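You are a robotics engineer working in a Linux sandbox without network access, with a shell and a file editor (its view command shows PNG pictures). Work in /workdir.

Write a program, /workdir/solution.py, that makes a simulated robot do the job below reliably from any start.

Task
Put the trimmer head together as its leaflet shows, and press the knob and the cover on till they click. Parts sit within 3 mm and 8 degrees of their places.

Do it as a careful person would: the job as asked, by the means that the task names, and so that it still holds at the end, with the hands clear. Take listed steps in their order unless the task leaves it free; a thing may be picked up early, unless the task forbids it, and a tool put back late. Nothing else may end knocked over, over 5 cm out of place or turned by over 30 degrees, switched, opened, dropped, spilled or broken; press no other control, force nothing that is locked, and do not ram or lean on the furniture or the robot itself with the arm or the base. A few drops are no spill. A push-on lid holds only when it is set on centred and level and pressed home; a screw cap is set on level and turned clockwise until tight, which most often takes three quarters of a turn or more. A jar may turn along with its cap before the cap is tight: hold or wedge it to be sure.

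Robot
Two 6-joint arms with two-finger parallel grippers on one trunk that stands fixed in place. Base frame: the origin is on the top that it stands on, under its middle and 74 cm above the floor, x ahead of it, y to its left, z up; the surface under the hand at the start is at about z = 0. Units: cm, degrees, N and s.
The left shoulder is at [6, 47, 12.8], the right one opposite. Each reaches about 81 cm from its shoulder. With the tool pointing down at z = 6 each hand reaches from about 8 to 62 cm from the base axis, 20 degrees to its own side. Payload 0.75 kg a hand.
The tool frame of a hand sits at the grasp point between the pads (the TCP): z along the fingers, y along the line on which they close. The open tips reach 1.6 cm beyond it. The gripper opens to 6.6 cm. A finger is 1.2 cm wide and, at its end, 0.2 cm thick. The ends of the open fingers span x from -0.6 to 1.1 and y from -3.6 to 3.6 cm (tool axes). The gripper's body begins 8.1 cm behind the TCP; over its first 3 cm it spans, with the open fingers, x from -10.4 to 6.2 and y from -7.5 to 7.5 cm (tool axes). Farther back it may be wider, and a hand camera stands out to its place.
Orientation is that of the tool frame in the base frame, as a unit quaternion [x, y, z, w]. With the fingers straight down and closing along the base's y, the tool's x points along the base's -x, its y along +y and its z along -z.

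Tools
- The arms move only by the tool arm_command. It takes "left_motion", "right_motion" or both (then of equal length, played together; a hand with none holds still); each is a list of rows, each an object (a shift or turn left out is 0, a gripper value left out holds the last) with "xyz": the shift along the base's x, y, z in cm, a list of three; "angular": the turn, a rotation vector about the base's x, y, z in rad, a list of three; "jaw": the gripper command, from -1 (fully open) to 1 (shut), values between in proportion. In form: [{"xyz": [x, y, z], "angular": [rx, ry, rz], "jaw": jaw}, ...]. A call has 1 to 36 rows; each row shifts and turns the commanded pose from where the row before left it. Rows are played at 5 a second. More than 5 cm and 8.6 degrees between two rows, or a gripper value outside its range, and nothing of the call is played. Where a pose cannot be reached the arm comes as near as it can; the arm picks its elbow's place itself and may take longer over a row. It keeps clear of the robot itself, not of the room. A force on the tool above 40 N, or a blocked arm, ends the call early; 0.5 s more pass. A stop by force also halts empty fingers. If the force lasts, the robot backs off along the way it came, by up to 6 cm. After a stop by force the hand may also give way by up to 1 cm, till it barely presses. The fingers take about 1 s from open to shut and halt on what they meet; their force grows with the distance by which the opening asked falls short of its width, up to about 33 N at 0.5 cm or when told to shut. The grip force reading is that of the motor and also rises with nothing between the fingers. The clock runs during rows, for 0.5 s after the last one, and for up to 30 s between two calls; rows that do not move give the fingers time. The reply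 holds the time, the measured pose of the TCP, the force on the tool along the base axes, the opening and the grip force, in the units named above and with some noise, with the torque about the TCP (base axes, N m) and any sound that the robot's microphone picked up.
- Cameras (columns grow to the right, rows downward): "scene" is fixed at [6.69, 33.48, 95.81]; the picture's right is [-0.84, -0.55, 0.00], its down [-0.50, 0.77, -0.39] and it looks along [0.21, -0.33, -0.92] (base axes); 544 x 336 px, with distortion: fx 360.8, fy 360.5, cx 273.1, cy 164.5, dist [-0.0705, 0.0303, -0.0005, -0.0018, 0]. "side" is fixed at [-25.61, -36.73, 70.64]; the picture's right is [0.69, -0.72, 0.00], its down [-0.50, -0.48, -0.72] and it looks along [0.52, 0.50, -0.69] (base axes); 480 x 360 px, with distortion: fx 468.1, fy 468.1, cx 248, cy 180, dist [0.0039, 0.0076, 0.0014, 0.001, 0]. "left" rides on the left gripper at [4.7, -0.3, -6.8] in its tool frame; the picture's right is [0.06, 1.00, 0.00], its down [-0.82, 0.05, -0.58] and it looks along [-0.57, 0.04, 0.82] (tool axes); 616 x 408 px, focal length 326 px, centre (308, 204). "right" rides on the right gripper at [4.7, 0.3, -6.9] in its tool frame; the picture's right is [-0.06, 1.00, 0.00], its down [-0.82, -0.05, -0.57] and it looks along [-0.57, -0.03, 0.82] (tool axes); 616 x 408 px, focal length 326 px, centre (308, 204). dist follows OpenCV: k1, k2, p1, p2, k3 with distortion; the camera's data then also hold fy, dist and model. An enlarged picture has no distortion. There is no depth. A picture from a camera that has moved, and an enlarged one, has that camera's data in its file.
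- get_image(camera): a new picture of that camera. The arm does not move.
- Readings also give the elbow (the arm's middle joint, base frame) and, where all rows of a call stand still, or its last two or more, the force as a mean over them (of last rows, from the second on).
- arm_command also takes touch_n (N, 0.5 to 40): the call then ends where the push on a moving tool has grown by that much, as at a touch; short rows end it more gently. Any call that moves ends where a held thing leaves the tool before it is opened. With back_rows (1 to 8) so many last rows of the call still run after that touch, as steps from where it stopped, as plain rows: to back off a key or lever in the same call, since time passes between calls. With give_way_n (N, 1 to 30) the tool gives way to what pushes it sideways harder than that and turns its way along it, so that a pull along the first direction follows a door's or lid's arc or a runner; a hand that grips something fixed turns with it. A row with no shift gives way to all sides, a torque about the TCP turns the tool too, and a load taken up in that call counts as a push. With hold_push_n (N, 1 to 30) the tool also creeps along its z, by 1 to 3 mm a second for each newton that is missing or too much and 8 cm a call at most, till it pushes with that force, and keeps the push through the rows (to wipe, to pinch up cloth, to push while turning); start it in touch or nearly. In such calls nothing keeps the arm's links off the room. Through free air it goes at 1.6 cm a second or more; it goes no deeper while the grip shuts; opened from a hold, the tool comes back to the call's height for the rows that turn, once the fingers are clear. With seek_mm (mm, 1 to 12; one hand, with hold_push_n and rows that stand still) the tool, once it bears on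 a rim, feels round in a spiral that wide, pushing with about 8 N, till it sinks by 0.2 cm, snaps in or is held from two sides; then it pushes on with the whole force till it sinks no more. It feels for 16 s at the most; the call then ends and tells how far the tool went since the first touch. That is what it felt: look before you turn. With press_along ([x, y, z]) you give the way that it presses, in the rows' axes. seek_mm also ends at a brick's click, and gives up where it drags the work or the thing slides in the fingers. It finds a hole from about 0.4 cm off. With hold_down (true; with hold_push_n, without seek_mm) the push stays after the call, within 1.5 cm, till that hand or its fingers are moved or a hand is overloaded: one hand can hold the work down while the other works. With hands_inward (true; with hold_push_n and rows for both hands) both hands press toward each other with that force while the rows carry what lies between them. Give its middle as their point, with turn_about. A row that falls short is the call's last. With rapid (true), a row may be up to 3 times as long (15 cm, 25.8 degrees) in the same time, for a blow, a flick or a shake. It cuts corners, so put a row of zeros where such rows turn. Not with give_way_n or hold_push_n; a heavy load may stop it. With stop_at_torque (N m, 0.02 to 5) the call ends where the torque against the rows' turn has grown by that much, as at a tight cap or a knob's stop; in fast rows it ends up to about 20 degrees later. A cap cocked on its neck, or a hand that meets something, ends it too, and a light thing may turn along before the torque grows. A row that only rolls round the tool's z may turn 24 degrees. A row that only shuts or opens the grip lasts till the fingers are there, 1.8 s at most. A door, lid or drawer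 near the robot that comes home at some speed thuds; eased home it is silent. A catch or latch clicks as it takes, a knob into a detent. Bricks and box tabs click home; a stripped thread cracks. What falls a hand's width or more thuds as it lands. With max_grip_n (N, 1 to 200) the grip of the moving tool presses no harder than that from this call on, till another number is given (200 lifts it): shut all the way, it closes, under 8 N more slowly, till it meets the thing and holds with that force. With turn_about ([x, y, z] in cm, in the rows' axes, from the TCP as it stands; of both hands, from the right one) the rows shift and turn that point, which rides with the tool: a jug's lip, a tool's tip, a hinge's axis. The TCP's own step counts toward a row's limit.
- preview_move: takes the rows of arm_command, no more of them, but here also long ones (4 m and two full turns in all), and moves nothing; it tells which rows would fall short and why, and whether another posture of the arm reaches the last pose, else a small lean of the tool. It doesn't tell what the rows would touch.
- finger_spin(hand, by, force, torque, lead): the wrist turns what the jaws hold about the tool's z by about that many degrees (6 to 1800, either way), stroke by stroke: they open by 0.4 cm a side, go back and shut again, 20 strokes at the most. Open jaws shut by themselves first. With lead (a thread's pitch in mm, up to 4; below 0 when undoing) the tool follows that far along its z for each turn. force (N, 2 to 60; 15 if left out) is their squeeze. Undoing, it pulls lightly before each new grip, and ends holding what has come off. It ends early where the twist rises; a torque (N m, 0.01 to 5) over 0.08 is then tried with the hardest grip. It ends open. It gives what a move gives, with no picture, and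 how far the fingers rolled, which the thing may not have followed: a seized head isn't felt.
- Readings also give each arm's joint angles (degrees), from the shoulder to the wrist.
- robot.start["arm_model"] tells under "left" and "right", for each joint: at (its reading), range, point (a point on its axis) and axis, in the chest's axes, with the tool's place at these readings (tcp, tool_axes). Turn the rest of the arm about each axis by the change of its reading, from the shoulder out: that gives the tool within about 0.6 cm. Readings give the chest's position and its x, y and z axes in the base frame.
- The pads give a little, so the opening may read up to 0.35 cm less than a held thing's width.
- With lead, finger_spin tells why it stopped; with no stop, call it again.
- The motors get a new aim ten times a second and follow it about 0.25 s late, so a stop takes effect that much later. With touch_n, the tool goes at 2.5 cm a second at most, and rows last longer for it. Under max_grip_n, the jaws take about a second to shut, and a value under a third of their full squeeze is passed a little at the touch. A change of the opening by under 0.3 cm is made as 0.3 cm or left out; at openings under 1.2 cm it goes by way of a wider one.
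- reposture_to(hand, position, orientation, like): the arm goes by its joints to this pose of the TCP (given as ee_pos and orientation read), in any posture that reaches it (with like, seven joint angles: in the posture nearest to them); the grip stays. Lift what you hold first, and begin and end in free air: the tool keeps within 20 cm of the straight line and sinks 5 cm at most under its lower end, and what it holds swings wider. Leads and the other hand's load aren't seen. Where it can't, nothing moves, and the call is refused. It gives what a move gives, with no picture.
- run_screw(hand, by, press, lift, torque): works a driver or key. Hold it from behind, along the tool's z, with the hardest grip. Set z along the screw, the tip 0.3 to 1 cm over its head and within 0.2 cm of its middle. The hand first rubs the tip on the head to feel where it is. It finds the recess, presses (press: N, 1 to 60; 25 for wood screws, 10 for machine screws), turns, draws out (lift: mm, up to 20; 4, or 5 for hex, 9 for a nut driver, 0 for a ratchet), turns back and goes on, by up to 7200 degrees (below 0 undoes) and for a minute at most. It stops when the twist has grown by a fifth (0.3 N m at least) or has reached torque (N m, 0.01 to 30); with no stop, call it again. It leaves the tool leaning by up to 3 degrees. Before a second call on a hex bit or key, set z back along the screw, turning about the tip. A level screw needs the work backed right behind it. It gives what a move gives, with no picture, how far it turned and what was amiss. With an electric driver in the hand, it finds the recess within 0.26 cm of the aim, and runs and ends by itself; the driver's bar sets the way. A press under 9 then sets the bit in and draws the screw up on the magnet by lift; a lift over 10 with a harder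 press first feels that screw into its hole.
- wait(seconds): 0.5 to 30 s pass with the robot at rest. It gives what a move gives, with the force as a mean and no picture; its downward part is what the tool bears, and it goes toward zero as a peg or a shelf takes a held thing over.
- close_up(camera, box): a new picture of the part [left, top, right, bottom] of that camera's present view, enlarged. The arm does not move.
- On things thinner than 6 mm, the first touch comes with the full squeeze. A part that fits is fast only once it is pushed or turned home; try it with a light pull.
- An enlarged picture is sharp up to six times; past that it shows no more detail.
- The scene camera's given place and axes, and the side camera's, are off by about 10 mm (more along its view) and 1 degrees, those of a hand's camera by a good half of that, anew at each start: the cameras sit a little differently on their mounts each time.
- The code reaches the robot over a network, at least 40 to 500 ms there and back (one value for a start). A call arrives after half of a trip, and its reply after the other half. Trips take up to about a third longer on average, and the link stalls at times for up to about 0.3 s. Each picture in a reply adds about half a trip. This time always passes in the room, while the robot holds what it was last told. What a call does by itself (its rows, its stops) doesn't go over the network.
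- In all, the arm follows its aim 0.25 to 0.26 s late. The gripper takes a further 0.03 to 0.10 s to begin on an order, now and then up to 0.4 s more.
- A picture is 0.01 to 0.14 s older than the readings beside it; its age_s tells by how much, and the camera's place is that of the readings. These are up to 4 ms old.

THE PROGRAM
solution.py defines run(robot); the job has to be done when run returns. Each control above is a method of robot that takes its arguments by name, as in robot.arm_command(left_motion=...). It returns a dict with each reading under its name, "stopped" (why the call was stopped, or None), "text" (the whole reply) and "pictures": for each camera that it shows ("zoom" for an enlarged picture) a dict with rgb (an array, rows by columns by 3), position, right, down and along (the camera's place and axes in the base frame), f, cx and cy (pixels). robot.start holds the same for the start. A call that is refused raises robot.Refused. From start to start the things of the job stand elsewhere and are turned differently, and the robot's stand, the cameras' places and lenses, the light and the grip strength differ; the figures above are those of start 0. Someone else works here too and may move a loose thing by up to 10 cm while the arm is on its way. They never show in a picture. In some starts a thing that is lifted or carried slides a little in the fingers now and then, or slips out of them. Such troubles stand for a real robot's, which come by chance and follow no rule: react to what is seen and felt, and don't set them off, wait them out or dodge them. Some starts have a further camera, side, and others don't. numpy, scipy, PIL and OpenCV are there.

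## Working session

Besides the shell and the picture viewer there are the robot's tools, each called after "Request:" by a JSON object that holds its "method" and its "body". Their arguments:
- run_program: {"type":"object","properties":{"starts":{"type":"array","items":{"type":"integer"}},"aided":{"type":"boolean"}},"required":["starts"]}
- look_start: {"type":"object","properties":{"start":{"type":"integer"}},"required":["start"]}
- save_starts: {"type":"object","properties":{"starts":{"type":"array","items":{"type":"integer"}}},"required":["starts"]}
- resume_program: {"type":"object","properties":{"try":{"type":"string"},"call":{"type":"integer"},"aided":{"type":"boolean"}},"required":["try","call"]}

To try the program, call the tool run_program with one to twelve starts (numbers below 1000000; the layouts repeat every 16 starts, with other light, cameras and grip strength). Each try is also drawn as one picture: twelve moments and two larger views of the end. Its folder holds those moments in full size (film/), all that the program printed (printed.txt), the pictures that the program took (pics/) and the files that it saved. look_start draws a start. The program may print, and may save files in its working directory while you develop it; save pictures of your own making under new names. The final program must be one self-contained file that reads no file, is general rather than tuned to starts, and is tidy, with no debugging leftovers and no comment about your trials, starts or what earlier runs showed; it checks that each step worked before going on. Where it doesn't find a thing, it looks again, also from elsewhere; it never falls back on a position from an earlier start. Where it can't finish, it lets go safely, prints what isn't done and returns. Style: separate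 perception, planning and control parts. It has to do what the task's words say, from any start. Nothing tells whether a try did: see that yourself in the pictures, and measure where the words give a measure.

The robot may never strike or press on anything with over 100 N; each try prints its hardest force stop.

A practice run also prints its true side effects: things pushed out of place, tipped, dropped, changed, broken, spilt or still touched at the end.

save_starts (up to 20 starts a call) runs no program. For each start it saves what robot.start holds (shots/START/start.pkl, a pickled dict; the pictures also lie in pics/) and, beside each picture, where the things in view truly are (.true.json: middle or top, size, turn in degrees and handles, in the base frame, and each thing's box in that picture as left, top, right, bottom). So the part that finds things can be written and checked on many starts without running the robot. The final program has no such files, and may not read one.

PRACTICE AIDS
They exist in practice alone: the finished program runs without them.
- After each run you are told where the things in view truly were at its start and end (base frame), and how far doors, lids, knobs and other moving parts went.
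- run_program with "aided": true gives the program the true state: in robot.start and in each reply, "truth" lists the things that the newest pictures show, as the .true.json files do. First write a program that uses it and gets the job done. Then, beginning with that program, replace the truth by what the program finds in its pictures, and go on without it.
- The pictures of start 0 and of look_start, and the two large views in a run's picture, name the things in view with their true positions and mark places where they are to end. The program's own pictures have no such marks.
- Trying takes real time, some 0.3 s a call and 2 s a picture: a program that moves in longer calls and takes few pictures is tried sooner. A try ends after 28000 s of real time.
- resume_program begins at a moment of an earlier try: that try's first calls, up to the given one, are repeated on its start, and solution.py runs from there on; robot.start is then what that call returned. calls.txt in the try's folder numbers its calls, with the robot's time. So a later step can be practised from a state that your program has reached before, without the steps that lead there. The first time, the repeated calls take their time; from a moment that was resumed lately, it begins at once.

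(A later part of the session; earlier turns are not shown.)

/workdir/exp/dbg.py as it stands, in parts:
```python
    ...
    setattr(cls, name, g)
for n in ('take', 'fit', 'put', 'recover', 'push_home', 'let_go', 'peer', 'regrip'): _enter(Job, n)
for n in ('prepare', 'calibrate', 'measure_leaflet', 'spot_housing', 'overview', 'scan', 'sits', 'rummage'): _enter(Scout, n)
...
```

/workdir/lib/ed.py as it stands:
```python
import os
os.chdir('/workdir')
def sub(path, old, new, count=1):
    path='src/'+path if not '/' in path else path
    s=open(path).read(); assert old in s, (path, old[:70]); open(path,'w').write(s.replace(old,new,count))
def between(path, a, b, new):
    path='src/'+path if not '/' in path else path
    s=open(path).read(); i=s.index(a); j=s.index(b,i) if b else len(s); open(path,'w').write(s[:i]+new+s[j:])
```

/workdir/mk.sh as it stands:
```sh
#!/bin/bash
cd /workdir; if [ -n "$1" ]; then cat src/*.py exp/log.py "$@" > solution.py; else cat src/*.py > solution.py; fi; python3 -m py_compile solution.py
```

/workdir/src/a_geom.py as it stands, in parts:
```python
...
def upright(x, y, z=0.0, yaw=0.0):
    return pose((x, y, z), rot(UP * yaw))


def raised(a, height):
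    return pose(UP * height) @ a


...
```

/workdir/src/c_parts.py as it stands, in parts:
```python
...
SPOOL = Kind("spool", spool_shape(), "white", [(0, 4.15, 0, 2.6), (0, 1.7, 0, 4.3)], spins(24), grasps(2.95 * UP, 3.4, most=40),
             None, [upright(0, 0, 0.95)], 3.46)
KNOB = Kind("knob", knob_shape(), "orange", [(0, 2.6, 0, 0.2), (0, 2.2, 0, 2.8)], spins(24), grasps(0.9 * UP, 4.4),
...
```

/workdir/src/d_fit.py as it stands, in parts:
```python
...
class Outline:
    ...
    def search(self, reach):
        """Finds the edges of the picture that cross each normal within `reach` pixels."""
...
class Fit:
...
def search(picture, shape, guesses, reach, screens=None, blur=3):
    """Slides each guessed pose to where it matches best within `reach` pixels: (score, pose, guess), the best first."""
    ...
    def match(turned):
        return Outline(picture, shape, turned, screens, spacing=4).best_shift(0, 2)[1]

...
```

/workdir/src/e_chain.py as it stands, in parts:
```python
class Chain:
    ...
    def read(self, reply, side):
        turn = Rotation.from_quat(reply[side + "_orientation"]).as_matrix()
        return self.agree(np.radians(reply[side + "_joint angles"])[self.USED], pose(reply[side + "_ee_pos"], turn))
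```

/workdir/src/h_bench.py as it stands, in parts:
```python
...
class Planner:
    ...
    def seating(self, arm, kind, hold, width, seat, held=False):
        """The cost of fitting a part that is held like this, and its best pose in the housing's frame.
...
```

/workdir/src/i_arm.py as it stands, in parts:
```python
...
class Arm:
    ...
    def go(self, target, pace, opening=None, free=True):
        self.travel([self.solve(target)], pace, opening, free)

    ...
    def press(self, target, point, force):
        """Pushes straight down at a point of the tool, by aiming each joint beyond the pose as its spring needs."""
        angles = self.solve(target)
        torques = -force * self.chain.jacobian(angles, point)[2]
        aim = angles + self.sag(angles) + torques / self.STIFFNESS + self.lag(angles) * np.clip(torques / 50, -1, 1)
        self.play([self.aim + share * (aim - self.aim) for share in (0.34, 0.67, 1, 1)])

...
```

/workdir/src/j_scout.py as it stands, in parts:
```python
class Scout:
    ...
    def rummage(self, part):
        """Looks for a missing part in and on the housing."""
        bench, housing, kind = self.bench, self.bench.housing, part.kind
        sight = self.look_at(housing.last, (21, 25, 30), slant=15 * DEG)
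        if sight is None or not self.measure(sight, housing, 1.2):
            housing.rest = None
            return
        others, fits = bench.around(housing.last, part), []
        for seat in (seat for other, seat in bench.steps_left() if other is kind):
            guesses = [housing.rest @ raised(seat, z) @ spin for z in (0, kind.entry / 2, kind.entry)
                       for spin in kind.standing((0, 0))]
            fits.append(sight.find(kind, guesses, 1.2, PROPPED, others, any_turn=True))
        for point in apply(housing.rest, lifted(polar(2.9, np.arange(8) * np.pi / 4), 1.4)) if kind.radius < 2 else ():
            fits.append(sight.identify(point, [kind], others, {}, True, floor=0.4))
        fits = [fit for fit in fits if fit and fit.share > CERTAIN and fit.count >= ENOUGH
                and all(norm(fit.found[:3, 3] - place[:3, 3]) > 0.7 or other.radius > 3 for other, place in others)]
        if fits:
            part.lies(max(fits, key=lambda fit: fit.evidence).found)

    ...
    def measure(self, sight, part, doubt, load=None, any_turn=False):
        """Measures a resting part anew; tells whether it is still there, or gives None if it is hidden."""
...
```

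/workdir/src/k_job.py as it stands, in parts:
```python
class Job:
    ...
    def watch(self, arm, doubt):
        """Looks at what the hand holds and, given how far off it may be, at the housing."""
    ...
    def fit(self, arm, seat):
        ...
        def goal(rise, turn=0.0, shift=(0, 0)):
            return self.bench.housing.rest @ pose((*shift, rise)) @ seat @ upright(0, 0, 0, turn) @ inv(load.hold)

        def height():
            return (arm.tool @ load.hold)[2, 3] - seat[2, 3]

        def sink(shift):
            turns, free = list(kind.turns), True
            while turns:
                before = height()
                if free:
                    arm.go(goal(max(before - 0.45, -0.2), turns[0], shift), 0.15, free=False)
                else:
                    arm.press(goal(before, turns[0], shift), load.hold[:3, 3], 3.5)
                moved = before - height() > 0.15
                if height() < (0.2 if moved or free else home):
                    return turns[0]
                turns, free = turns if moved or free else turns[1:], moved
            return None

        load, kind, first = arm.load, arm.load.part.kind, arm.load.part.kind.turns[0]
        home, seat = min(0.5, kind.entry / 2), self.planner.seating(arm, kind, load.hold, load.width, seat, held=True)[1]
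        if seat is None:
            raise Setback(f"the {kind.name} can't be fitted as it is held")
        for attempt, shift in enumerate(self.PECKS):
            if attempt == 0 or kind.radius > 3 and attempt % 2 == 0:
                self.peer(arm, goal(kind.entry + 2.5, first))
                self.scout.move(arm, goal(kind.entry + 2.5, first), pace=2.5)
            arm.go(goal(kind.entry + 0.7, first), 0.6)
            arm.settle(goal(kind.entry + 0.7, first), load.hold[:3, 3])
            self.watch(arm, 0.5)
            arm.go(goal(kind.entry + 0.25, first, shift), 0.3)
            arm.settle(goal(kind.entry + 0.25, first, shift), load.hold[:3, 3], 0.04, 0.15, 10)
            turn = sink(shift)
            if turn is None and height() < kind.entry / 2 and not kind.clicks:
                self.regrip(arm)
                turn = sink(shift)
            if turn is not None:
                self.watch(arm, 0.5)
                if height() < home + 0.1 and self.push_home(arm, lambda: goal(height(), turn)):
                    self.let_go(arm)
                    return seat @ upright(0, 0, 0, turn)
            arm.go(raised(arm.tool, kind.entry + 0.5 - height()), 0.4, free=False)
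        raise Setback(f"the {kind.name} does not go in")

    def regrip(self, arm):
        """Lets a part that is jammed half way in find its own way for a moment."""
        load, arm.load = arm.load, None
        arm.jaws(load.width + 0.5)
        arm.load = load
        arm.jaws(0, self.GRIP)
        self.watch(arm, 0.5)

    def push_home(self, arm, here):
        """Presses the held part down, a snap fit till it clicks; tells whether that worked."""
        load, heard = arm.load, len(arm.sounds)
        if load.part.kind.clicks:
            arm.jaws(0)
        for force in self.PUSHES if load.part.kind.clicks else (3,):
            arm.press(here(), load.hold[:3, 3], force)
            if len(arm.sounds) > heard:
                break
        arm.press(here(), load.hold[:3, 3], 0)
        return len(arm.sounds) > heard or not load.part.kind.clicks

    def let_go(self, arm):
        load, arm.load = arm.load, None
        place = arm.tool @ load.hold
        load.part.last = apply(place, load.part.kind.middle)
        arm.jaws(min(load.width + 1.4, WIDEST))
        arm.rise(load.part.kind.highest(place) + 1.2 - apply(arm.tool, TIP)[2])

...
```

```bash
cd /workdir && python3 - <<'EOF'
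import sys; sys.path.insert(0,'lib')
from ed import *
f='src/k_job.py'
between(f,'        def sink(shift):','        load, kind, first =','''        def sink(shift):
            """Lowers the part; where it is held up, presses it lightly and tries its turns. Gives the last of them."""
            free = True
            for turn in kind.turns:
                stalled = False
                while not stalled:
                    before = height()
                    if free:
                        arm.go(goal(max(before - 0.45, -0.2), turn, shift), 0.15, free=False)
                    else:
                        arm.press(goal(before, turn, shift), load.hold[:3, 3], 3.5)
                    moved = before - height() > 0.15
                    stalled, free = not (moved or free), moved
                    if height() < (0.38 if stalled else 0.2):
                        return turn
            return turn

''')
sub(f,'''        home, seat = min(0.5, kind.entry / 2), self.planner.seating(arm, kind, load.hold, load.width, seat, held=True)[1]
''','''        home = 0.6 if kind.clicks else kind.entry * 0.6
        seat = self.planner.seating(arm, kind, load.hold, load.width, seat, held=True)[1]
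''')
between(f,'            if turn is None and height() < kind.entry / 2','            arm.go(raised(arm.tool, kind.entry + 0.5','''            if height() < home:
                self.watch(arm, 0.5)
                if height() < home and self.push_home(arm, lambda: goal(height(), turn)):
                    self.let_go(arm)
                    return seat @ upright(0, 0, 0, turn)
''')
between(f,'    def regrip(self, arm):','    def push_home(','')
sub('src/c_parts.py','[upright(0, 0, 0.95)], 3.46)','[upright(0, 0, 0.95)], 3.46, (0, 6, -6, 6, -6))')
sub('exp/dbg.py',", 'regrip'","")
sub('src/j_scout.py','''        if sight is None or not self.measure(sight, housing, 1.2):
            housing.rest = None
            return
''','''        if sight is None:
            return
        self.measure(sight, housing, 1.2)
''')
EOF
./mk.sh exp/dbg.py; cat > lib/stat.py <<'EOF'
import sys,re,glob
for d in sorted(glob.glob('/workdir/runs/'+sys.argv[1]+'*')):
    L=open(d+'/notes.txt').read().split('\n'); kind=None; out=[]; t0=0
    for i,l in enumerate(L):
        m=re.match(r'\[(\d+)\] (TAKE|FIT|PUSH_HOME|PUT|SETBACK) (\w+) ?(\w*)',l)
        if not m: continue
        c=int(m.group(1))
        if m.group(2)=='TAKE': kind=m.group(4); tk=c
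        if m.group(2)=='FIT': t0=c
        if m.group(2)=='PUT': out.append(f'{kind[:3]}:put')
        if m.group(2)=='SETBACK': out.append('!'+str(c))
        if m.group(2)=='PUSH_HOME':
            zs=lambda ls:[float(re.search(r'part \[(.*?)\]',x).group(1).split()[2]) for x in ls if 'part [' in x]
            j=i+1
            while 'part [' in L[j]: j+=1
            seat=dict(eyelet=2,hub=.4,spring=1.81,spool=.95,knob=3.56,cover=3)[kind]
            out.append(f"{kind[:3]} {t0-tk}+{c-t0} {zs(L[:i])[-1]-seat:+.2f}"+(f"({j-i-2})" if kind in('knob','cover') else ''))
    print(d.split('_start')[1],' | '.join(out))
EOF
python3 lib/stat.py 029
```

```text
12 eye 15+24 -0.05 | !158 | eye 15+32 +0.00 | hub 14+22 +0.02 | spr 15+19 +0.07 | spo 14+28 +0.02 | kno 15+31 +0.08(5) | cov 11+21 +0.17(5)
15 hou:put | eye 14+17 +0.09 | eye 13+19 +0.00 | hub:put | hub 14+30 +0.18 | spr:put | spr 14+14 +0.18 | spo 13+20 +0.07 | kno:put | kno 13+20 +0.13(4) | cov 11+20 +0.11(4)
2 !81 | eye:put | eye 14+18 -0.02 | eye 16+28 -0.01 | hub 14+23 +0.05 | spr 14+19 -0.16 | spo 13+28 +0.13 | kno:put | kno 14+20 +0.14(4) | cov 11+15 +0.14(5)
3 eye 13+18 +0.00 | eye 14+26 -0.06 | hub 15+27 +0.06 | spr 13+34 +0.01 | spo 13+28 -0.02 | kno 15+29 +0.15(4) | cov 11+22 +0.16(5)
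5 !101 | eye 13+15 +0.14 | eye 13+28 -0.08 | hub 13+34 +0.07 | spr 13+14 +0.14 | !330
9 eye:put | eye 13+20 +0.02 | eye 15+18 -0.07 | hub 14+32 +0.01 | spr 13+18 +0.12 | spo 15+32 +0.01 | kno 16+18 +0.15(4) | cov:put | cov 11+25 +0.12(5)
```

Request:
{"method": "run_program", "body": {"starts": [5,16,17,20,22,23,24,26,27,29,30,31], "aided": true}}

```text
start 5: the program ran to its end; ended at 983 s after 480 calls; force stops 0; side effects: none; picture: runs/030_start5/film.png
truly, at the start (base frame, cm): trimmer head housing middle [24.9, -1.3, 1.9], turned -89.0 degrees; line eyelet middle [7.3, 33.9, 0.9], turned -162.0 degrees; line eyelet middle [20.6, 29.6, 0.9], turned 68.0 degrees; drive hub middle [14.8, 12.7, 1.1], turned -58.0 degrees; bump spring middle [22.6, 10.1, 1.3], turned -134.0 degrees; wound spool middle [31.2, 19.5, 2.2], turned -58.0 degrees; bump knob middle [8.6, -3.6, 1.4], turned -91.0 degrees; spool cover middle [28.1, -16.3, 1.3], turned 67.0 degrees; trimmer head leaflet middle [52.6, 9.1, 13.3], turned -95.0 degrees
truly, at the end (base frame, cm): trimmer head housing middle [24.9, -1.0, 1.9], turned -90.0 degrees; line eyelet middle [24.9, 3.9, 2.9], turned -89.0 degrees; line eyelet middle [24.9, -5.8, 2.9], turned 90.0 degrees; wound spool middle [24.9, -1.0, 3.1], turned -81.0 degrees; bump knob middle [24.9, -1.0, 5.0], turned -15.0 degrees; spool cover middle [24.9, -1.0, 4.3], turned 90.0 degrees
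Taking a step up again: the eyelet is not in the fingers as it should be
The trimmer head is together.
calls 481 clock 758.1 cpu 162 zeros [-0.4  0.  -0.3  1.6 -0.7 -0.8] [-0.4 -0.1  0.   1.1 -1.2 -2.8]

start 16: the program ran to its end; ended at 837 s after 448 calls; force stops 0; side effects: none; picture: runs/030_start16/film.png
truly, at the start (base frame, cm): trimmer head housing middle [32.8, -1.7, 1.9], turned -78.0 degrees; line eyelet middle [39.1, 20.3, 0.9], turned 9.0 degrees; line eyelet middle [16.6, 15.1, 0.9], turned -136.0 degrees; drive hub middle [23.3, 3.3, 1.1], turned 161.0 degrees; bump spring middle [29.5, 9.1, 1.3], turned 8.0 degrees; wound spool middle [21.3, 29.7, 2.2], turned -94.0 degrees; bump knob middle [43.9, -10.6, 1.4], turned -23.0 degrees; spool cover middle [15.0, -13.4, 1.3], turned -38.0 degrees; trimmer head leaflet middle [61.4, -5.8, 13.3], turned -98.0 degrees
truly, at the end (base frame, cm): trimmer head housing middle [33.3, -2.2, 1.9], turned -77.0 degrees; line eyelet middle [32.2, 2.5, 2.9], turned 103.0 degrees; line eyelet middle [34.4, -6.9, 2.9], turned 103.0 degrees; drive hub middle [33.3, -2.2, 1.5], turned 163.0 degrees; bump spring middle [33.3, -2.2, 3.1], turned -1.0 degrees; wound spool middle [33.3, -2.2, 3.1], turned -118.0 degrees; bump knob middle [33.3, -2.2, 5.0], turned -10.0 degrees; spool cover middle [33.3, -2.2, 4.3], turned -76.0 degrees
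The trimmer head is together.
calls 449 clock 677.9 cpu 136 zeros [-0.5 -0.1 -0.5  0.6  2.5  1.7] [ 0.6 -0.1 -0.  -0.1 -0.7 -1.6]

start 17: the program ran to its end; ended at 878 s after 447 calls; force stops 0; side effects: none; picture: runs/030_start17/film.png
truly, at the start (base frame, cm): trimmer head housing middle [42.6, -3.3, 1.9], turned -144.0 degrees; line eyelet middle [47.8, 16.3, 0.9], turned 1.0 degrees; line eyelet middle [44.0, 12.2, 0.9], turned 146.0 degrees; drive hub middle [26.5, 26.7, 1.1], turned -114.0 degrees; bump spring middle [26.5, 12.5, 1.3], turned -118.0 degrees; wound spool middle [14.9, 8.1, 2.2], turned -93.0 degrees; bump knob middle [18.8, -10.4, 1.4], turned 20.0 degrees; spool cover middle [43.9, -19.7, 1.3], turned -31.0 degrees; trimmer head leaflet middle [64.9, 3.4, 13.3], turned -86.0 degrees
truly, at the end (base frame, cm): trimmer head housing middle [42.2, -3.2, 1.9], turned -146.0 degrees; line eyelet middle [46.2, -0.5, 2.9], turned 34.0 degrees; line eyelet middle [38.2, -6.0, 2.9], turned -146.0 degrees; wound spool middle [42.2, -3.3, 3.1], turned -44.0 degrees; bump knob middle [42.2, -3.3, 5.0], turned -6.0 degrees; spool cover middle [42.2, -3.2, 4.3], turned 34.0 degrees
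Taking a step up again: the hub is not where it was
Taking a step up again: the cover slipped out of the fingers
The trimmer head is together.
calls 448 clock 773.5 cpu 137 zeros [-0.8  0.  -0.1  3.  -0.  -1.3] [-0.8  0.3 -0.7  2.   0.6  1.4]

start 20: the program ran to its end; ended at 909 s after 452 calls; force stops 0; side effects: none; picture: runs/030_start20/film.png
truly, at the start (base frame, cm): trimmer head housing middle [28.9, -2.7, 1.9], turned 167.0 degrees; line eyelet middle [38.9, 3.0, 0.9], turned 13.0 degrees; line eyelet middle [16.6, 0.7, 0.9], turned 161.0 degrees; drive hub middle [38.4, -2.6, 1.1], turned 50.0 degrees; bump spring middle [31.7, 19.2, 1.3], turned 47.0 degrees; wound spool middle [21.9, 33.1, 2.2], turned -98.0 degrees; bump knob middle [18.4, -18.6, 1.4], turned -133.0 degrees; spool cover middle [53.3, -20.0, 1.3], turned 67.0 degrees; trimmer head leaflet middle [65.7, 12.3, 13.3], turned -79.0 degrees
truly, at the end (base frame, cm): trimmer head housing middle [28.8, -2.8, 1.9], turned 166.0 degrees; line eyelet middle [33.5, -3.9, 2.9], turned -14.0 degrees; line eyelet middle [24.1, -1.6, 2.9], turned 167.0 degrees; drive hub middle [28.8, -2.7, 1.5], turned 106.0 degrees; bump spring middle [28.8, -2.8, 3.1], turned 51.0 degrees; wound spool middle [28.8, -2.8, 3.1], turned -128.0 degrees; bump knob middle [28.8, -2.8, 5.0], turned -147.0 degrees; spool cover middle [28.8, -2.8, 4.3], turned 166.0 degrees
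Taking a step up again: the eyelet is not where it was
The trimmer head is together.
calls 453 clock 721.5 cpu 153 zeros [ 0.2  0.  -0.1 -0.2 -0.5 -2.3] [-1.3 -0.4  0.7  4.4 -1.3 -2. ]

start 22: the program ran to its end; ended at 850 s after 445 calls; force stops 0; side effects: none; picture: runs/030_start22/film.png
truly, at the start (base frame, cm): trimmer head housing middle [32.0, 12.8, 1.9], turned 171.0 degrees; line eyelet middle [23.3, -0.7, 0.9], turned 109.0 degrees; line eyelet middle [15.4, 10.4, 0.9], turned -45.0 degrees; drive hub middle [10.6, -1.7, 1.1], turned 42.0 degrees; bump spring middle [10.0, 6.4, 1.3], turned 0.0 degrees; wound spool middle [23.3, 27.8, 2.2], turned 116.0 degrees; bump knob middle [30.0, 1.2, 1.4], turned -69.0 degrees; spool cover middle [27.0, -24.5, 1.6], turned -111.0 degrees; trimmer head leaflet middle [54.8, -5.5, 13.3], turned -94.0 degrees
truly, at the end (base frame, cm): trimmer head housing middle [31.6, 13.1, 1.9], turned 170.0 degrees; line eyelet middle [26.8, 13.9, 2.9], turned 170.0 degrees; line eyelet middle [36.4, 12.3, 2.9], turned -9.0 degrees; wound spool middle [31.6, 13.1, 3.1], turned 107.0 degrees; bump knob middle [31.6, 13.1, 5.0], turned -65.0 degrees; spool cover middle [31.6, 13.1, 4.3], turned -10.0 degrees
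The trimmer head is together.
calls 446 clock 850.3 cpu 144 zeros [ 0.9 -0.3 -0.4 -0.8 -1.1 -3.2] [-1.  -0.2 -0.1  1.7  1.8 -0.9]

start 23: the program ran to its end; ended at 1129 s after 503 calls; force stops 0; side effects: none; picture: runs/030_start23/film.png
truly, at the start (base frame, cm): trimmer head housing middle [36.6, 23.9, 1.9], turned -48.0 degrees; line eyelet middle [16.7, 9.5, 0.9], turned 106.0 degrees; line eyelet middle [22.5, 22.8, 0.9], turned 59.0 degrees; drive hub middle [44.1, 5.7, 1.1], turned -92.0 degrees; bump spring middle [33.9, 11.0, 1.3], turned 137.0 degrees; wound spool middle [22.0, 39.9, 2.2], turned -73.0 degrees; bump knob middle [32.4, 2.3, 1.4], turned 74.0 degrees; spool cover middle [28.9, -22.5, 1.4], turned -78.0 degrees; trimmer head leaflet middle [59.2, -7.7, 13.3], turned -83.0 degrees
truly, at the end (base frame, cm): trimmer head housing middle [36.1, 23.7, 1.9], turned -47.0 degrees; bump knob middle [36.0, 23.7, 5.0], turned 87.0 degrees; spool cover middle [36.1, 23.7, 4.3], turned -48.0 degrees
Taking a step up again: the eyelet is not where it was
Taking a step up again: the cover is not in its seat
Giving up: the cover is nowhere to be seen
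Not fitted: cover
calls 504 clock 1123.1 cpu 165 zeros [-0.2 -0.1 -0.2 -0.6  0.6 -3.8] [-0.9 -0.2 -0.5  4.3 -0.6 -0.6]

start 24: the program ran to its end; ended at 799 s after 478 calls; force stops 0; side effects: none; picture: runs/030_start24/film.png
truly, at the start (base frame, cm): trimmer head housing middle [32.0, 1.1, 1.9], turned 97.0 degrees; line eyelet middle [33.3, 29.2, 0.9], turned -65.0 degrees; line eyelet middle [24.3, 12.2, 0.9], turned -119.0 degrees; drive hub middle [21.5, -1.9, 1.1], turned -45.0 degrees; bump spring middle [21.5, 4.9, 1.3], turned -169.0 degrees; wound spool middle [42.1, 17.5, 2.2], turned 107.0 degrees; bump knob middle [27.1, -15.0, 1.4], turned -81.0 degrees; spool cover middle [39.9, -14.0, 1.3], turned 111.0 degrees; trimmer head leaflet middle [61.6, -4.5, 13.3], turned -85.0 degrees
truly, at the end (base frame, cm): trimmer head housing middle [31.5, 1.6, 1.9], turned 97.0 degrees; line eyelet middle [32.0, -3.2, 2.9], turned 97.0 degrees; line eyelet middle [31.0, 6.4, 2.9], turned -84.0 degrees; drive hub middle [31.5, 1.6, 1.5], turned -24.0 degrees; bump spring middle [31.5, 1.6, 3.1], turned -164.0 degrees; wound spool middle [31.5, 1.6, 3.1], turned 99.0 degrees; bump knob middle [31.5, 1.6, 5.0], turned -89.0 degrees; spool cover middle [31.5, 1.6, 4.3], turned 97.0 degrees
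The trimmer head is together.
calls 479 clock 634.1 cpu 135 zeros [-2.2 -0.2 -0.   5.9  0.9  0.2] [ 0.1  0.   0.2 -0.3 -1.1  3.1]

start 26: the program did not end by itself; ended at 640 s after 382 calls; force stops 0; side effects: none; picture: runs/030_start26/film.png
truly, at the start (base frame, cm): trimmer head housing middle [28.8, 11.1, 1.9], turned -78.0 degrees; line eyelet middle [19.6, 10.0, 0.9], turned 81.0 degrees; line eyelet middle [39.2, 27.7, 0.9], turned 120.0 degrees; drive hub middle [28.5, 20.6, 1.1], turned -24.0 degrees; bump spring middle [15.5, 0.9, 1.3], turned 40.0 degrees; wound spool middle [19.9, 36.8, 2.2], turned 112.0 degrees; bump knob middle [39.1, -9.1, 1.4], turned 68.0 degrees; spool cover middle [25.1, -24.4, 1.5], turned -37.0 degrees; trimmer head leaflet middle [58.7, 10.3, 13.3], turned -96.0 degrees
truly, at the end (base frame, cm): trimmer head housing middle [29.1, 10.4, 1.9], turned -77.0 degrees; line eyelet middle [28.0, 15.1, 2.9], turned 103.0 degrees; line eyelet middle [30.2, 5.7, 2.9], turned 103.0 degrees; drive hub middle [29.1, 10.4, 1.5], turned -17.0 degrees; bump spring middle [29.0, 10.4, 3.1], turned -32.0 degrees; wound spool middle [29.1, 10.4, 3.1], turned 72.0 degrees; bump knob middle [29.1, 10.4, 5.0], turned 96.0 degrees; spool cover middle [29.1, 10.4, 4.3], turned -77.0 degrees; trimmer head leaflet middle [58.7, 10.3, 13.3], turned -96.0 degrees

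start 27: the program ran to its end; ended at 732 s after 408 calls; force stops 0; side effects: none; picture: runs/030_start27/film.png
truly, at the start (base frame, cm): trimmer head housing middle [25.8, 6.9, 1.9], turned -32.0 degrees; line eyelet middle [11.1, 29.5, 0.9], turned -71.0 degrees; line eyelet middle [36.3, 27.4, 0.9], turned -91.0 degrees; drive hub middle [22.3, 31.0, 1.1], turned 158.0 degrees; bump spring middle [45.6, 0.4, 1.3], turned -55.0 degrees; wound spool middle [41.9, 43.9, 2.2], turned 6.0 degrees; bump knob middle [21.4, -10.1, 1.4], turned 153.0 degrees; spool cover middle [43.7, -18.0, 1.3], turned 83.0 degrees; trimmer head leaflet middle [67.4, 7.6, 13.3], turned -84.0 degrees
truly, at the end (base frame, cm): trimmer head housing middle [25.5, 6.7, 1.9], turned -32.0 degrees; line eyelet middle [29.6, 4.2, 2.9], turned -32.0 degrees; line eyelet middle [21.4, 9.3, 2.9], turned 148.0 degrees; drive hub middle [25.5, 6.7, 1.5], turned 148.0 degrees; bump spring middle [25.5, 6.8, 3.1], turned -32.0 degrees; wound spool middle [25.5, 6.7, 3.1], turned -44.0 degrees; bump knob middle [25.5, 6.7, 5.0], turned 164.0 degrees; spool cover middle [25.5, 6.7, 4.3], turned 148.0 degrees
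Taking a step up again: the spool is not seen in the fingers
The trimmer head is together.
calls 409 clock 635.7 cpu 126 zeros [ 1.5  0.2 -0.5 -2.5 -2.2 -5. ] [ 0.2  0.3 -0.2 -2.5  1.3 -2.3]

start 29: the program ran to its end; ended at 1001 s after 507 calls; force stops 0; side effects: none; picture: runs/030_start29/film.png
truly, at the start (base frame, cm): trimmer head housing middle [37.6, 20.0, 1.9], turned -102.0 degrees; line eyelet middle [33.4, 10.8, 0.9], turned 20.0 degrees; line eyelet middle [36.1, 31.2, 0.9], turned -166.0 degrees; drive hub middle [15.4, 6.7, 1.1], turned -111.0 degrees; bump spring middle [38.8, 4.3, 1.3], turned -152.0 degrees; wound spool middle [23.9, 34.2, 2.2], turned -144.0 degrees; bump knob middle [25.4, 23.5, 1.4], turned 90.0 degrees; spool cover middle [35.7, -7.6, 1.4], turned 91.0 degrees; trimmer head leaflet middle [63.0, 24.4, 13.3], turned -74.0 degrees
truly, at the end (base frame, cm): trimmer head housing middle [37.5, 20.0, 1.9], turned -95.0 degrees; line eyelet middle [37.1, 15.2, 2.9], turned 85.0 degrees; line eyelet middle [37.9, 24.8, 2.9], turned -95.0 degrees; drive hub middle [37.5, 20.1, 1.5], turned -155.0 degrees; bump spring middle [37.4, 20.1, 3.1], turned -132.0 degrees; wound spool middle [37.5, 20.1, 3.1], turned -154.0 degrees; bump knob middle [37.5, 20.1, 5.0], turned 100.0 degrees; spool cover middle [37.5, 20.0, 4.3], turned 84.0 degrees
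Taking a step up again: the housing is not where it was
The trimmer head is together.
calls 508 clock 1001.2 cpu 203 zeros [-0.4 -0.1 -0.2  2.9 -1.3 -0.9] [ 0.6  0.   0.1 -4.8  0.7 -2.7]

start 30: the program ran to its end; ended at 750 s after 472 calls; force stops 0; side effects: none; picture: runs/030_start30/film.png
truly, at the start (base frame, cm): trimmer head housing middle [32.8, -1.2, 1.9], turned 166.0 degrees; line eyelet middle [17.3, -8.9, 0.9], turned 27.0 degrees; line eyelet middle [40.7, 38.5, 0.9], turned -2.0 degrees; drive hub middle [17.9, 7.7, 1.1], turned -75.0 degrees; bump spring middle [30.8, 36.2, 1.3], turned -19.0 degrees; wound spool middle [37.1, 26.2, 2.2], turned 147.0 degrees; bump knob middle [29.4, 11.1, 1.4], turned 12.0 degrees; spool cover middle [26.9, -25.0, 1.5], turned -10.0 degrees; trimmer head leaflet middle [60.0, 6.0, 13.3], turned -79.0 degrees
truly, at the end (base frame, cm): trimmer head housing middle [32.1, -1.0, 1.9], turned 165.0 degrees; line eyelet middle [36.8, -2.3, 2.9], turned -15.0 degrees; line eyelet middle [27.4, 0.3, 2.9], turned -15.0 degrees; drive hub middle [32.1, -1.0, 1.5], turned -15.0 degrees; bump spring middle [32.1, -0.9, 3.1], turned -75.0 degrees; wound spool middle [32.1, -1.0, 3.1], turned 116.0 degrees; bump knob middle [32.1, -1.0, 5.0], turned -9.0 degrees; spool cover middle [32.1, -1.0, 4.3], turned -15.0 degrees
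Taking a step up again: the cover is not where it was
The trimmer head is together.
calls 473 clock 664.8 cpu 133 zeros [-0.5 -0.2 -0.5  1.7 -0.4  3. ] [ 0.8  0.1  0.1 -2.3 -1.7  1.5]

start 31: the program ran to its end; ended at 1058 s after 522 calls; force stops 0; side effects: none; picture: runs/030_start31/film.png
truly, at the start (base frame, cm): trimmer head housing middle [16.7, -9.3, 1.9], turned 174.0 degrees; line eyelet middle [34.2, -4.2, 0.9], turned 166.0 degrees; line eyelet middle [31.2, -10.5, 0.9], turned -176.0 degrees; drive hub middle [11.3, 21.3, 1.1], turned 9.0 degrees; bump spring middle [24.3, 24.9, 1.3], turned -109.0 degrees; wound spool middle [24.3, 14.0, 2.2], turned 24.0 degrees; bump knob middle [5.1, 11.6, 1.4], turned 139.0 degrees; spool cover middle [6.1, -28.8, 1.3], turned -95.0 degrees; trimmer head leaflet middle [53.1, 9.3, 13.3], turned -76.0 degrees
truly, at the end (base frame, cm): trimmer head housing middle [31.0, -15.3, 1.9], turned -179.0 degrees; line eyelet middle [26.1, -15.3, 2.9], turned -179.0 degrees; line eyelet middle [35.8, -15.2, 2.9], turned -179.0 degrees; wound spool middle [30.9, -15.2, 3.1], turned -4.0 degrees; bump knob middle [30.9, -15.2, 5.0], turned 125.0 degrees; spool cover middle [31.0, -15.3, 4.3], turned 0.0 degrees
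Taking a step up again: the eyelet is not where it was
The trimmer head is together.
calls 523 clock 861.5 cpu 169 zeros [ 0.4 -0.3  0.3 -1.3 -2.7  2.7] [-0.6 -0.6  0.4  3.1 -3.   3.8]
```

```bash
cd /workdir; ls -la runs/030_start26; tail -5 runs/030_start26/printed.txt; tail -12 runs/030_start26/notes.txt | cut -c1-170; tail -4 runs/030_start26/calls.txt | cut -c1-200; echo; grep -n "SETBACK" runs/030_start23/notes.txt; awk '/FIT left/{n=NR} {a[NR]=$0} END{for(i=n;i<n+75;i++)print a[i]}' runs/030_start23/notes.txt | cut -c1-170 | tail -50
```

```text
total 1644
drwxr-xr-x  4 agent agent    4096 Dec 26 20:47 .
drwxr-xr-x 65 agent agent    4096 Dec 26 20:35 ..
-rw-r--r--  1 agent agent    8615 Jan  1  1970 calls.txt
drwxr-xr-x  2 agent agent    4096 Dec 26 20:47 film
-rw-r--r--  1 agent agent 1501741 Jan  1  1970 film.png
-rw-r--r--  1 agent agent   34927 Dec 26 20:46 notes.txt
drwxr-xr-x  2 agent agent   12288 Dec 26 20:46 pics
-rw-r--r--  1 agent agent       0 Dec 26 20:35 printed.txt
-rw-r--r--  1 agent agent   98437 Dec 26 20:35 solution.py
[372] PUSH_HOME right  cpu 97
[373]     r 6r tip [29.01 10.49  4.81] w5.28 [3.9, 11.0, 0.8]  part [28.93 10.45  3.12] t0.8 y-78.1 
[374]     r 4r tip [28.99 10.45  4.78] w5.28 [4.0, 10.7, 12.1]  part [28.91 10.43  3.09] t0.5 y-77.9 
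[375]     r 4r tip [28.82 10.29  4.73] w5.28 [1.1, -4.2, 12.6]  part [28.72 10.26  3.04] t1.6 y-78.4 
[376]     r 4r tip [28.8  10.25  4.67] w5.28 [5.5, 9.5, 21.1]  part [28.68 10.23  2.98] t2.3 y-78.7 
[377]     r 4r tip [28.71 10.18  4.55] w5.3 [2.0, -0.8, 24.2]  part [28.55 10.16  2.86] t3.3 y-79.1 ['heard: snap']
[378]     r 4r tip [28.88 10.43  4.64] w5.28 [2.7, 9.3, -0.9]  part [28.81 10.4   2.95] t0.3 y-78.0 
[378] LET_GO right cpu 97
[379]     r 6r tip [29.11 10.45  4.7 ] w6.6 [4.3, 11.1, 0.5]  
[380]     r 6r tip [29.2  10.55  7.24] w6.6 [-1.3, -3.7, -4.2]  
[380] SITS right cover cpu 97
[381]     r 13r tip [26.65  7.98 13.04] w6.6 [0.9, 4.6, -2.3]  
379 635.4 s arm_command
380 639.7 s arm_command
381 639.8 s get_image
382 640.1 s close_up

147:[136] SETBACK the eyelet is not where it was
471:[432] SETBACK the cover is not in its seat
[419]     l 4r tip [36.17 24.01  4.87] w5.26 [0.1, -0.2, 14.8]  part [36.06 24.09  3.1 ] t0.2 y-47.7 
[420]     l 4r tip [36.17 24.02  4.86] w5.26 [-3.1, 2.2, 20.0]  part [36.06 24.1   3.08] t0.2 y-47.7 
[421]     l 4r tip [36.19 24.02  4.75] w5.26 [-1.3, 0.3, 22.9]  part [36.08 24.11  2.98] t0.1 y-47.7 ['heard: snap']
[422]     l 4r tip [36.19 24.03  4.79] w5.26 [0.9, -1.1, 0.2]  part [36.08 24.11  3.02] t0.1 y-47.7 
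[422] LET_GO left cpu 121
[423]     l 6r tip [36.21 24.05  4.79] w6.55 [0.7, -0.3, 0.1]  
[424]     l 6r tip [36.21 24.06  6.86] w6.55 [-1.2, 1.7, -4.1]  
[424] SITS left cover cpu 121
[425]     l 5r tip [35.1  24.97 13.24] w6.55 [-0.3, -0.8, -4.0]  
[427]   find#163 l housing TRAC 0.82 n539 at [36.06 24.09 -0.02] yaw -47.9 d [ 0.01 -0.12 -0.02] [  0.1   0.2 179.3]
[428]   find#164 l cover SEAT 0.84 n430 at [35.85 24.19  2.73] yaw 132.1 d [-0.21  0.1  -0.27] [0.3 0.5 0. ]
[429]     l 4r tip [35.99 24.16  9.33] w6.55 [2.4, -0.4, 3.9]  
[431]   find#165 l housing TRAC 0.79 n526 at [36.09 24.05  0.04] yaw 132.4 d [ 0.03 -0.03  0.04] [   0.    -0.2 -179.7]
[432]   find#166 l cover SEAT 0.81 n435 at [36.27 23.96  3.22] yaw -47.6 d [ 0.18 -0.09  0.22] [-0.2 -0.1  0. ]
[432] SETBACK the cover is not in its seat
[432] RECOVER cpu 147
[433]     l 6r tip [35.81 24.23  9.13] w6.55 [-0.8, 1.5, 0.3]  
[434]     r 6r tip [ 27.68 -47.15  26.73] w6.6 [0.5, 0.1, -0.4]  
[434] RUMMAGE cover cpu 147
[435]     l 4r tip [35.11 24.8  13.13] w6.55 [1.6, -1.7, -2.8]  
[437]   find#167 l housing TRAC 0.31 n908 at [36.02 24.1   0.15] yaw 132.8 d [-0.07  0.04  0.15] [-0.2 -0.1  0.4]
[438]   find#168 l cover PROP 0.82 n372 at [36.02 24.09  2.96] yaw 132.3 d [-0.07  0.03 -0.04] [ 0.2  0.3 -0.2]
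[439]     l 4r tip [33.91 25.98 18.29] w6.55 [1.4, -2.8, -2.1]  
[440] SCAN left cpu 152
[440] OVERVIEW cpu 152
[441]     l 13r tip [27.57 47.13 26.44] w6.55 [1.0, 0.6, 0.6]  
[444]     r 19r tip [26.75 -3.14 18.76] w6.6 [-4.9, -11.9, -5.0]  
[445] SCAN right cpu 153
[446]     r 11r tip [ 27.77 -24.45  18.95] w6.6 [4.8, 5.0, 2.3]  
[447] SCAN right cpu 153
[448]     r 13r tip [ 27.64 -47.03  26.49] w6.6 [-1.2, 1.4, -3.0]  
[449]     l 19r tip [16.82 12.57 18.14] w6.55 [-1.4, 6.0, -3.3]  
[450] SCAN left cpu 154
[451]     l 21r tip [27.64 47.05 26.37] w6.55 [1.1, 0.7, 2.0]  
[452]     r 15r tip [ 15.45 -18.59  17.64] w6.6 [1.4, 3.1, 2.9]  
[453] SCAN right cpu 154
[454]     r 14r tip [ 41.3  -25.77  18.74] w6.6 [-8.7, -4.1, -3.4]  
[455] SCAN right cpu 154
[456]     r 14r tip [ 27.79 -47.01  26.43] w6.6 [4.3, 0.8, 2.6]  
[457]     l 12r tip [15.8  34.81 18.11] w6.55 [1.1, -0.1, 0.9]  
[458] SCAN left cpu 155
[459]     l 12r tip [27.67 46.96 26.35] w6.55 [-4.7, -1.5, -6.2]  
[460]     r 11r tip [ 15.85 -35.31  18.94] w6.6 [0.2, 1.1, 3.8]  
[461] SCAN right cpu 155
[462]     r 11r tip [ 27.7  -47.03  26.09] w6.6 [-3.0, 0.9, -2.6]  
[463]     l 6r tip [27.21 42.54 18.15] w6.55 [2.9, -0.8, 2.4]  
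[464] SCAN left cpu 155
[465]     l 6r tip [27.63 46.96 26.26] w6.55 [-4.2, -0.5, -5.1]  
[466]     r 6r tip [ 26.77 -42.82  18.98] w6.6 [5.6, 0.7, 3.3]  
[467] SCAN right cpu 155
```

```bash
cd /workdir && python3 lib/stat.py 030; grep -B14 -A22 "SETBACK the spool" runs/030_start27/notes.txt | cut -c1-170;  grep -B6 -A16 "SETBACK the cover" runs/030_start17/notes.txt | cut -c1-170
```

```text
16 eye:put | eye 13+17 -0.03 | eye 14+18 +0.02 | hub 14+30 +0.00 | spr 13+27 +0.08 | spo 13+36 +0.69 | kno 14+25 +0.14(5) | cov 10+17 +0.14(5)
17 eye 14+23 -0.03 | eye 14+21 -0.06 | !173 | hub:put | hub 15+18 +0.18 | spr 14+13 -0.02 | spo 12+29 -0.01 | kno 15+22 +0.10(4) | !390 | cov 12+16 +0.12(5)
20 !96 | eye 14+25 +0.06 | eye 14+20 -0.08 | hub 14+17 +0.12 | spr 14+54 -0.08 | spo 13+29 +0.09 | kno 14+17 +0.15(4) | cov 11+19 +0.13(5)
22 eye 14+19 +0.01 | eye 13+17 +0.09 | hub:put | hub 13+24 +0.02 | spr 13+19 +0.09 | spo 12+21 -0.03 | kno 13+18 +0.10(4) | cov:put | cov 11+26 +0.07(5)
23 eye 13+17 -0.12 | !136 | eye 13+22 +0.14 | hub 14+24 +0.11 | spr 13+22 +0.15 | spo 13+19 +0.03 | kno 13+27 +0.13(5) | cov:put | cov 10+17 +0.14(5) | !432
24 eye 13+76 -0.05 | eye 13+27 +0.13 | hub 16+23 +0.07 | spr 15+28 +0.04 | spo 14+30 +0.03 | kno 16+26 +0.17(4) | cov 13+26 +0.14(5)
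26 eye 15+21 -0.03 | eye 15+21 +0.12 | hub 14+25 +0.07 | spr 14+18 -0.02 | spo 13+35 +0.57 | kno 15+25 +0.17(4) | cov 11+14 +0.15(5)
27 eye 14+17 +0.17 | eye 13+17 +0.05 | hub 13+16 +0.09 | spr 16+23 +0.07 | !253 | spo:put | spo 11+23 -0.01 | kno 15+27 +0.15(4) | cov 11+25 +0.12(5)
29 eye 14+17 -0.01 | eye 15+26 +0.01 | hub 14+18 +0.17 | spr 15+16 +0.05 | !367 | spo:put | spo 13+19 +0.12 | kno 14+20 +0.13(4) | cov 12+16 +0.14(5)
30 eye 16+27 -0.02 | eye 15+21 +0.07 | hub 14+23 +0.01 | spr 14+67 +0.00 | spo 13+30 +0.05 | kno 14+21 +0.12(4) | !420 | cov 11+23 +0.14(5)
31 !96 | eye 13+16 +0.10 | hou:put | eye 14+35 +0.03 | hub:put | hub 14+23 +0.07 | spr:put | spr 15+16 +0.20 | spo 10+20 +0.11 | kno:put | kno 15+28 +0.16(4) | cov 11+17 +0.17(3)
5 !110 | eye:put | eye 13+22 -0.05 | eye 13+28 -0.01 | hub 14+30 +0.01 | spr 14+14 +0.04 | spo 14+22 +0.10 | kno:put | kno 14+18 +0.10(4) | cov 10+16 +0.16(5)
[241]     l 10r tip [42.72 43.53 12.41] w6.6 [-6.8, 0.3, -1.3]  
[243]   find#116 l spool TRAC 0.79 n315 at [42.79 43.49  0.03] yaw 0.0 d [ 0.09 -0.07  0.03] [-0.   0.1 -0. ]
[244]     l 7r tip [42.71 43.54  5.31] w5.4 [1.6, -0.6, 3.0]  
[246]   find#117 l spool TRAC 0.79 n390 at [42.81 43.48  0.04] yaw 0.0 d [ 0.02 -0.01  0.04] [0.  0.1 0. ]
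[247]     l 7r tip [42.9  43.5   2.93] w5.4 [1.3, 0.3, 3.6]  
[248]   find#118 l spool TRAC 0.81 n348 at [42.81 43.47  0.04] yaw 0.0 d [ 0.   -0.01  0.04] [0.  0.1 0. ]
[249]     l 6r tip [42.84 43.5   2.84] w3.33 [-0.7, 1.1, 4.4]  
[250]   find#119 l spool TRAC 0.82 n344 at [42.83 43.48  0.04] yaw 0.0 d [0.02 0.01 0.04] [0.  0.1 0. ]
[251]     l 5r tip [42.76 43.48  4.19] w3.29 [0.9, -0.4, -5.7]  part [42.75 43.46  1.35] t0.1 y-0.1 
[251] FIT left  cpu 64
[251] PEER left  cpu 64
[252]     l 19r tip [30.34 13.68  9.63] w3.29 [-4.1, 4.9, -1.4]  part [30.32 13.69  6.8 ] t0.3 y-48.8 
[253]   find#120 l spool HELD 0.40 n332 at [30.45 13.27  6.73] yaw -48.8 d [ 0.21 -0.35 -0.07] [-9.4 -4.5  0. ]
[253]   find#121 l spool HELD 0.34 n327 at [30.37 13.44  6.6 ] yaw -48.8 d [ 0.12 -0.19 -0.19] [-4.6 -2.6  0. ]
[253] SETBACK the spool is not seen in the fingers
[253] RECOVER cpu 65
[254]     l 6r tip [30.35 13.65  9.65] w3.29 [-2.6, 4.3, -1.2]  part [30.33 13.65  6.82] t0.2 y-48.8 
[255]     l 5r tip [30.31 13.65 11.16] w3.29 [-0.8, 1.2, -4.0]  part [30.28 13.66  8.33] t0.4 y-48.9 
[255] PUT left  cpu 65
[256]     l 21r tip [42.96 43.48  4.33] w3.29 [6.4, -1.5, -2.7]  part [42.96 43.47  1.5 ] t0.2 y0.1 
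[257]   find#122 l spool HELD 0.53 n335 at [42.84 43.5   0.35] yaw 0.2 d [-0.11  0.04 -1.16] [0.1 2.  0.1]
[257]   find#123 l spool HELD 0.29 n357 at [42.82 43.51  1.37] yaw 0.1 d [-0.13  0.04 -0.14] [0.4 3.8 0. ]
[258]     l 5r tip [42.87 43.5   4.37] w3.29 [8.7, -0.5, -1.6]  part [42.9  43.51  0.38] t0.1 y0.1 
[259]     l 7r tip [43.07 43.49  4.08] w3.29 [-0.7, 0.1, 7.8]  part [43.12 43.5   0.09] t0.4 y0.2 
[259] LET_GO left cpu 65
[260]     l 6r tip [42.9  43.49  3.76] w4.69 [0.8, -0.1, 3.4]  
[261]     l 6r tip [42.97 43.48  5.58] w4.69 [2.6, 0.7, -3.0]  
[262]     r 6r tip [ 27.56 -46.95  26.37] w6.59 [0.1, 0.5, -0.2]  
[263]     l 10r tip [39.22 44.04 24.4 ] w6.59 [0.4, 0.4, -4.1]  
[264] SCAN left cpu 66
[265]   find#124 l spool REST 0.80 n522 at [42.96 43.5   0.02] yaw -0.0 d [-0.04 -0.    0.02] [-0.   0.1 -0. ]
[265] TAKE left spool   cpu 69
[266]     l 8r tip [44.   43.07 12.19] w6.59 [-7.7, 1.8, -2.1]  
[268]   find#125 l spool TRAC 0.82 n320 at [42.99 43.49  0.01] yaw -0.0 d [ 0.03 -0.01  0.01] [-0.  0. -0.]
[269]     l 7r tip [43.03 43.44  5.4 ] w5.4 [3.0, -0.3, 2.7]  
[271]   find#126 l spool TRAC 0.81 n392 at [43.   43.46  0.03] yaw -0.0 d [ 0.01 -0.03  0.03] [-0.   0.1  0. ]
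[272]     l 7r tip [43.06 43.52  3.13] w5.4 [2.7, 0.1, 1.7]  
[386]   find#150 r cover TRAC 0.79 n537 at [ 43.91 -19.75   0.08] yaw -31.1 d [ 0.02 -0.01  0.08] [0.  0.2 0.1]
[387]     r 6r tip [ 43.96 -19.73   1.66] w5.32 [0.6, 1.0, 4.8]  
[388]   find#151 r cover TRAC 0.79 n522 at [ 43.91 -19.73   0.08] yaw -31.0 d [0.   0.01 0.08] [-0.   0.2  0.1]
[389]     r 5r tip [ 43.91 -19.72   3.06] w5.32 [1.7, 2.2, -4.8]  part [ 43.87 -19.73   1.4 ] t0.2 y-31.0 
[389] FIT right  cpu 110
[389] PEER right  cpu 110
[390] SETBACK the cover slipped out of the fingers
[390] RECOVER cpu 110
[391]     l 6r tip [27.47 47.13 26.6 ] w6.59 [0.5, -0.1, -0.4]  
[392]     r 6r tip [ 45.73 -16.49   7.34] w3.29 [2.0, 2.3, 0.2]  
[393]     r 7r tip [ 45.56 -16.7    9.96] w3.29 [1.8, 1.2, -4.4]  
[393] RUMMAGE cover cpu 110
[394]     r 19r tip [ 27.6  -47.05  26.37] w3.29 [0.5, 1.5, -2.3]  
[395]     l 22r tip [41.63 -0.03 13.76] w6.59 [0.5, -0.6, 2.4]  
[397]   find#152 l housing TRAC 0.83 n1030 at [42.44 -3.4  -0.  ] yaw -146.4 d [-0.   -0.07 -0.  ] [-0.1  0.2 -0.4]
[398]   find#153 l cover PROP 0.52 n259 at [42.69 -3.1   2.01] yaw -53.7 d [ 0.24  0.31 -0.99] [ -3.6 -16.   92.2]
[399]     l 25r tip [27.62 47.06 26.56] w6.59 [3.0, -2.1, 2.1]  
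[400]     r 15r tip [ 43.16 -18.21  19.64] w6.59 [-6.2, -5.8, -2.9]  
[401] SCAN right cpu 117
[401] OVERVIEW cpu 117
[402]     r 18r tip [ 27.62 -47.02  26.5 ] w6.59 [5.2, 2.3, 4.3]  
[405]     r 13r tip [ 42.72 -23.87  20.  ] w6.59 [-9.7, -6.8, -5.9]  
[406] SCAN right cpu 117
```

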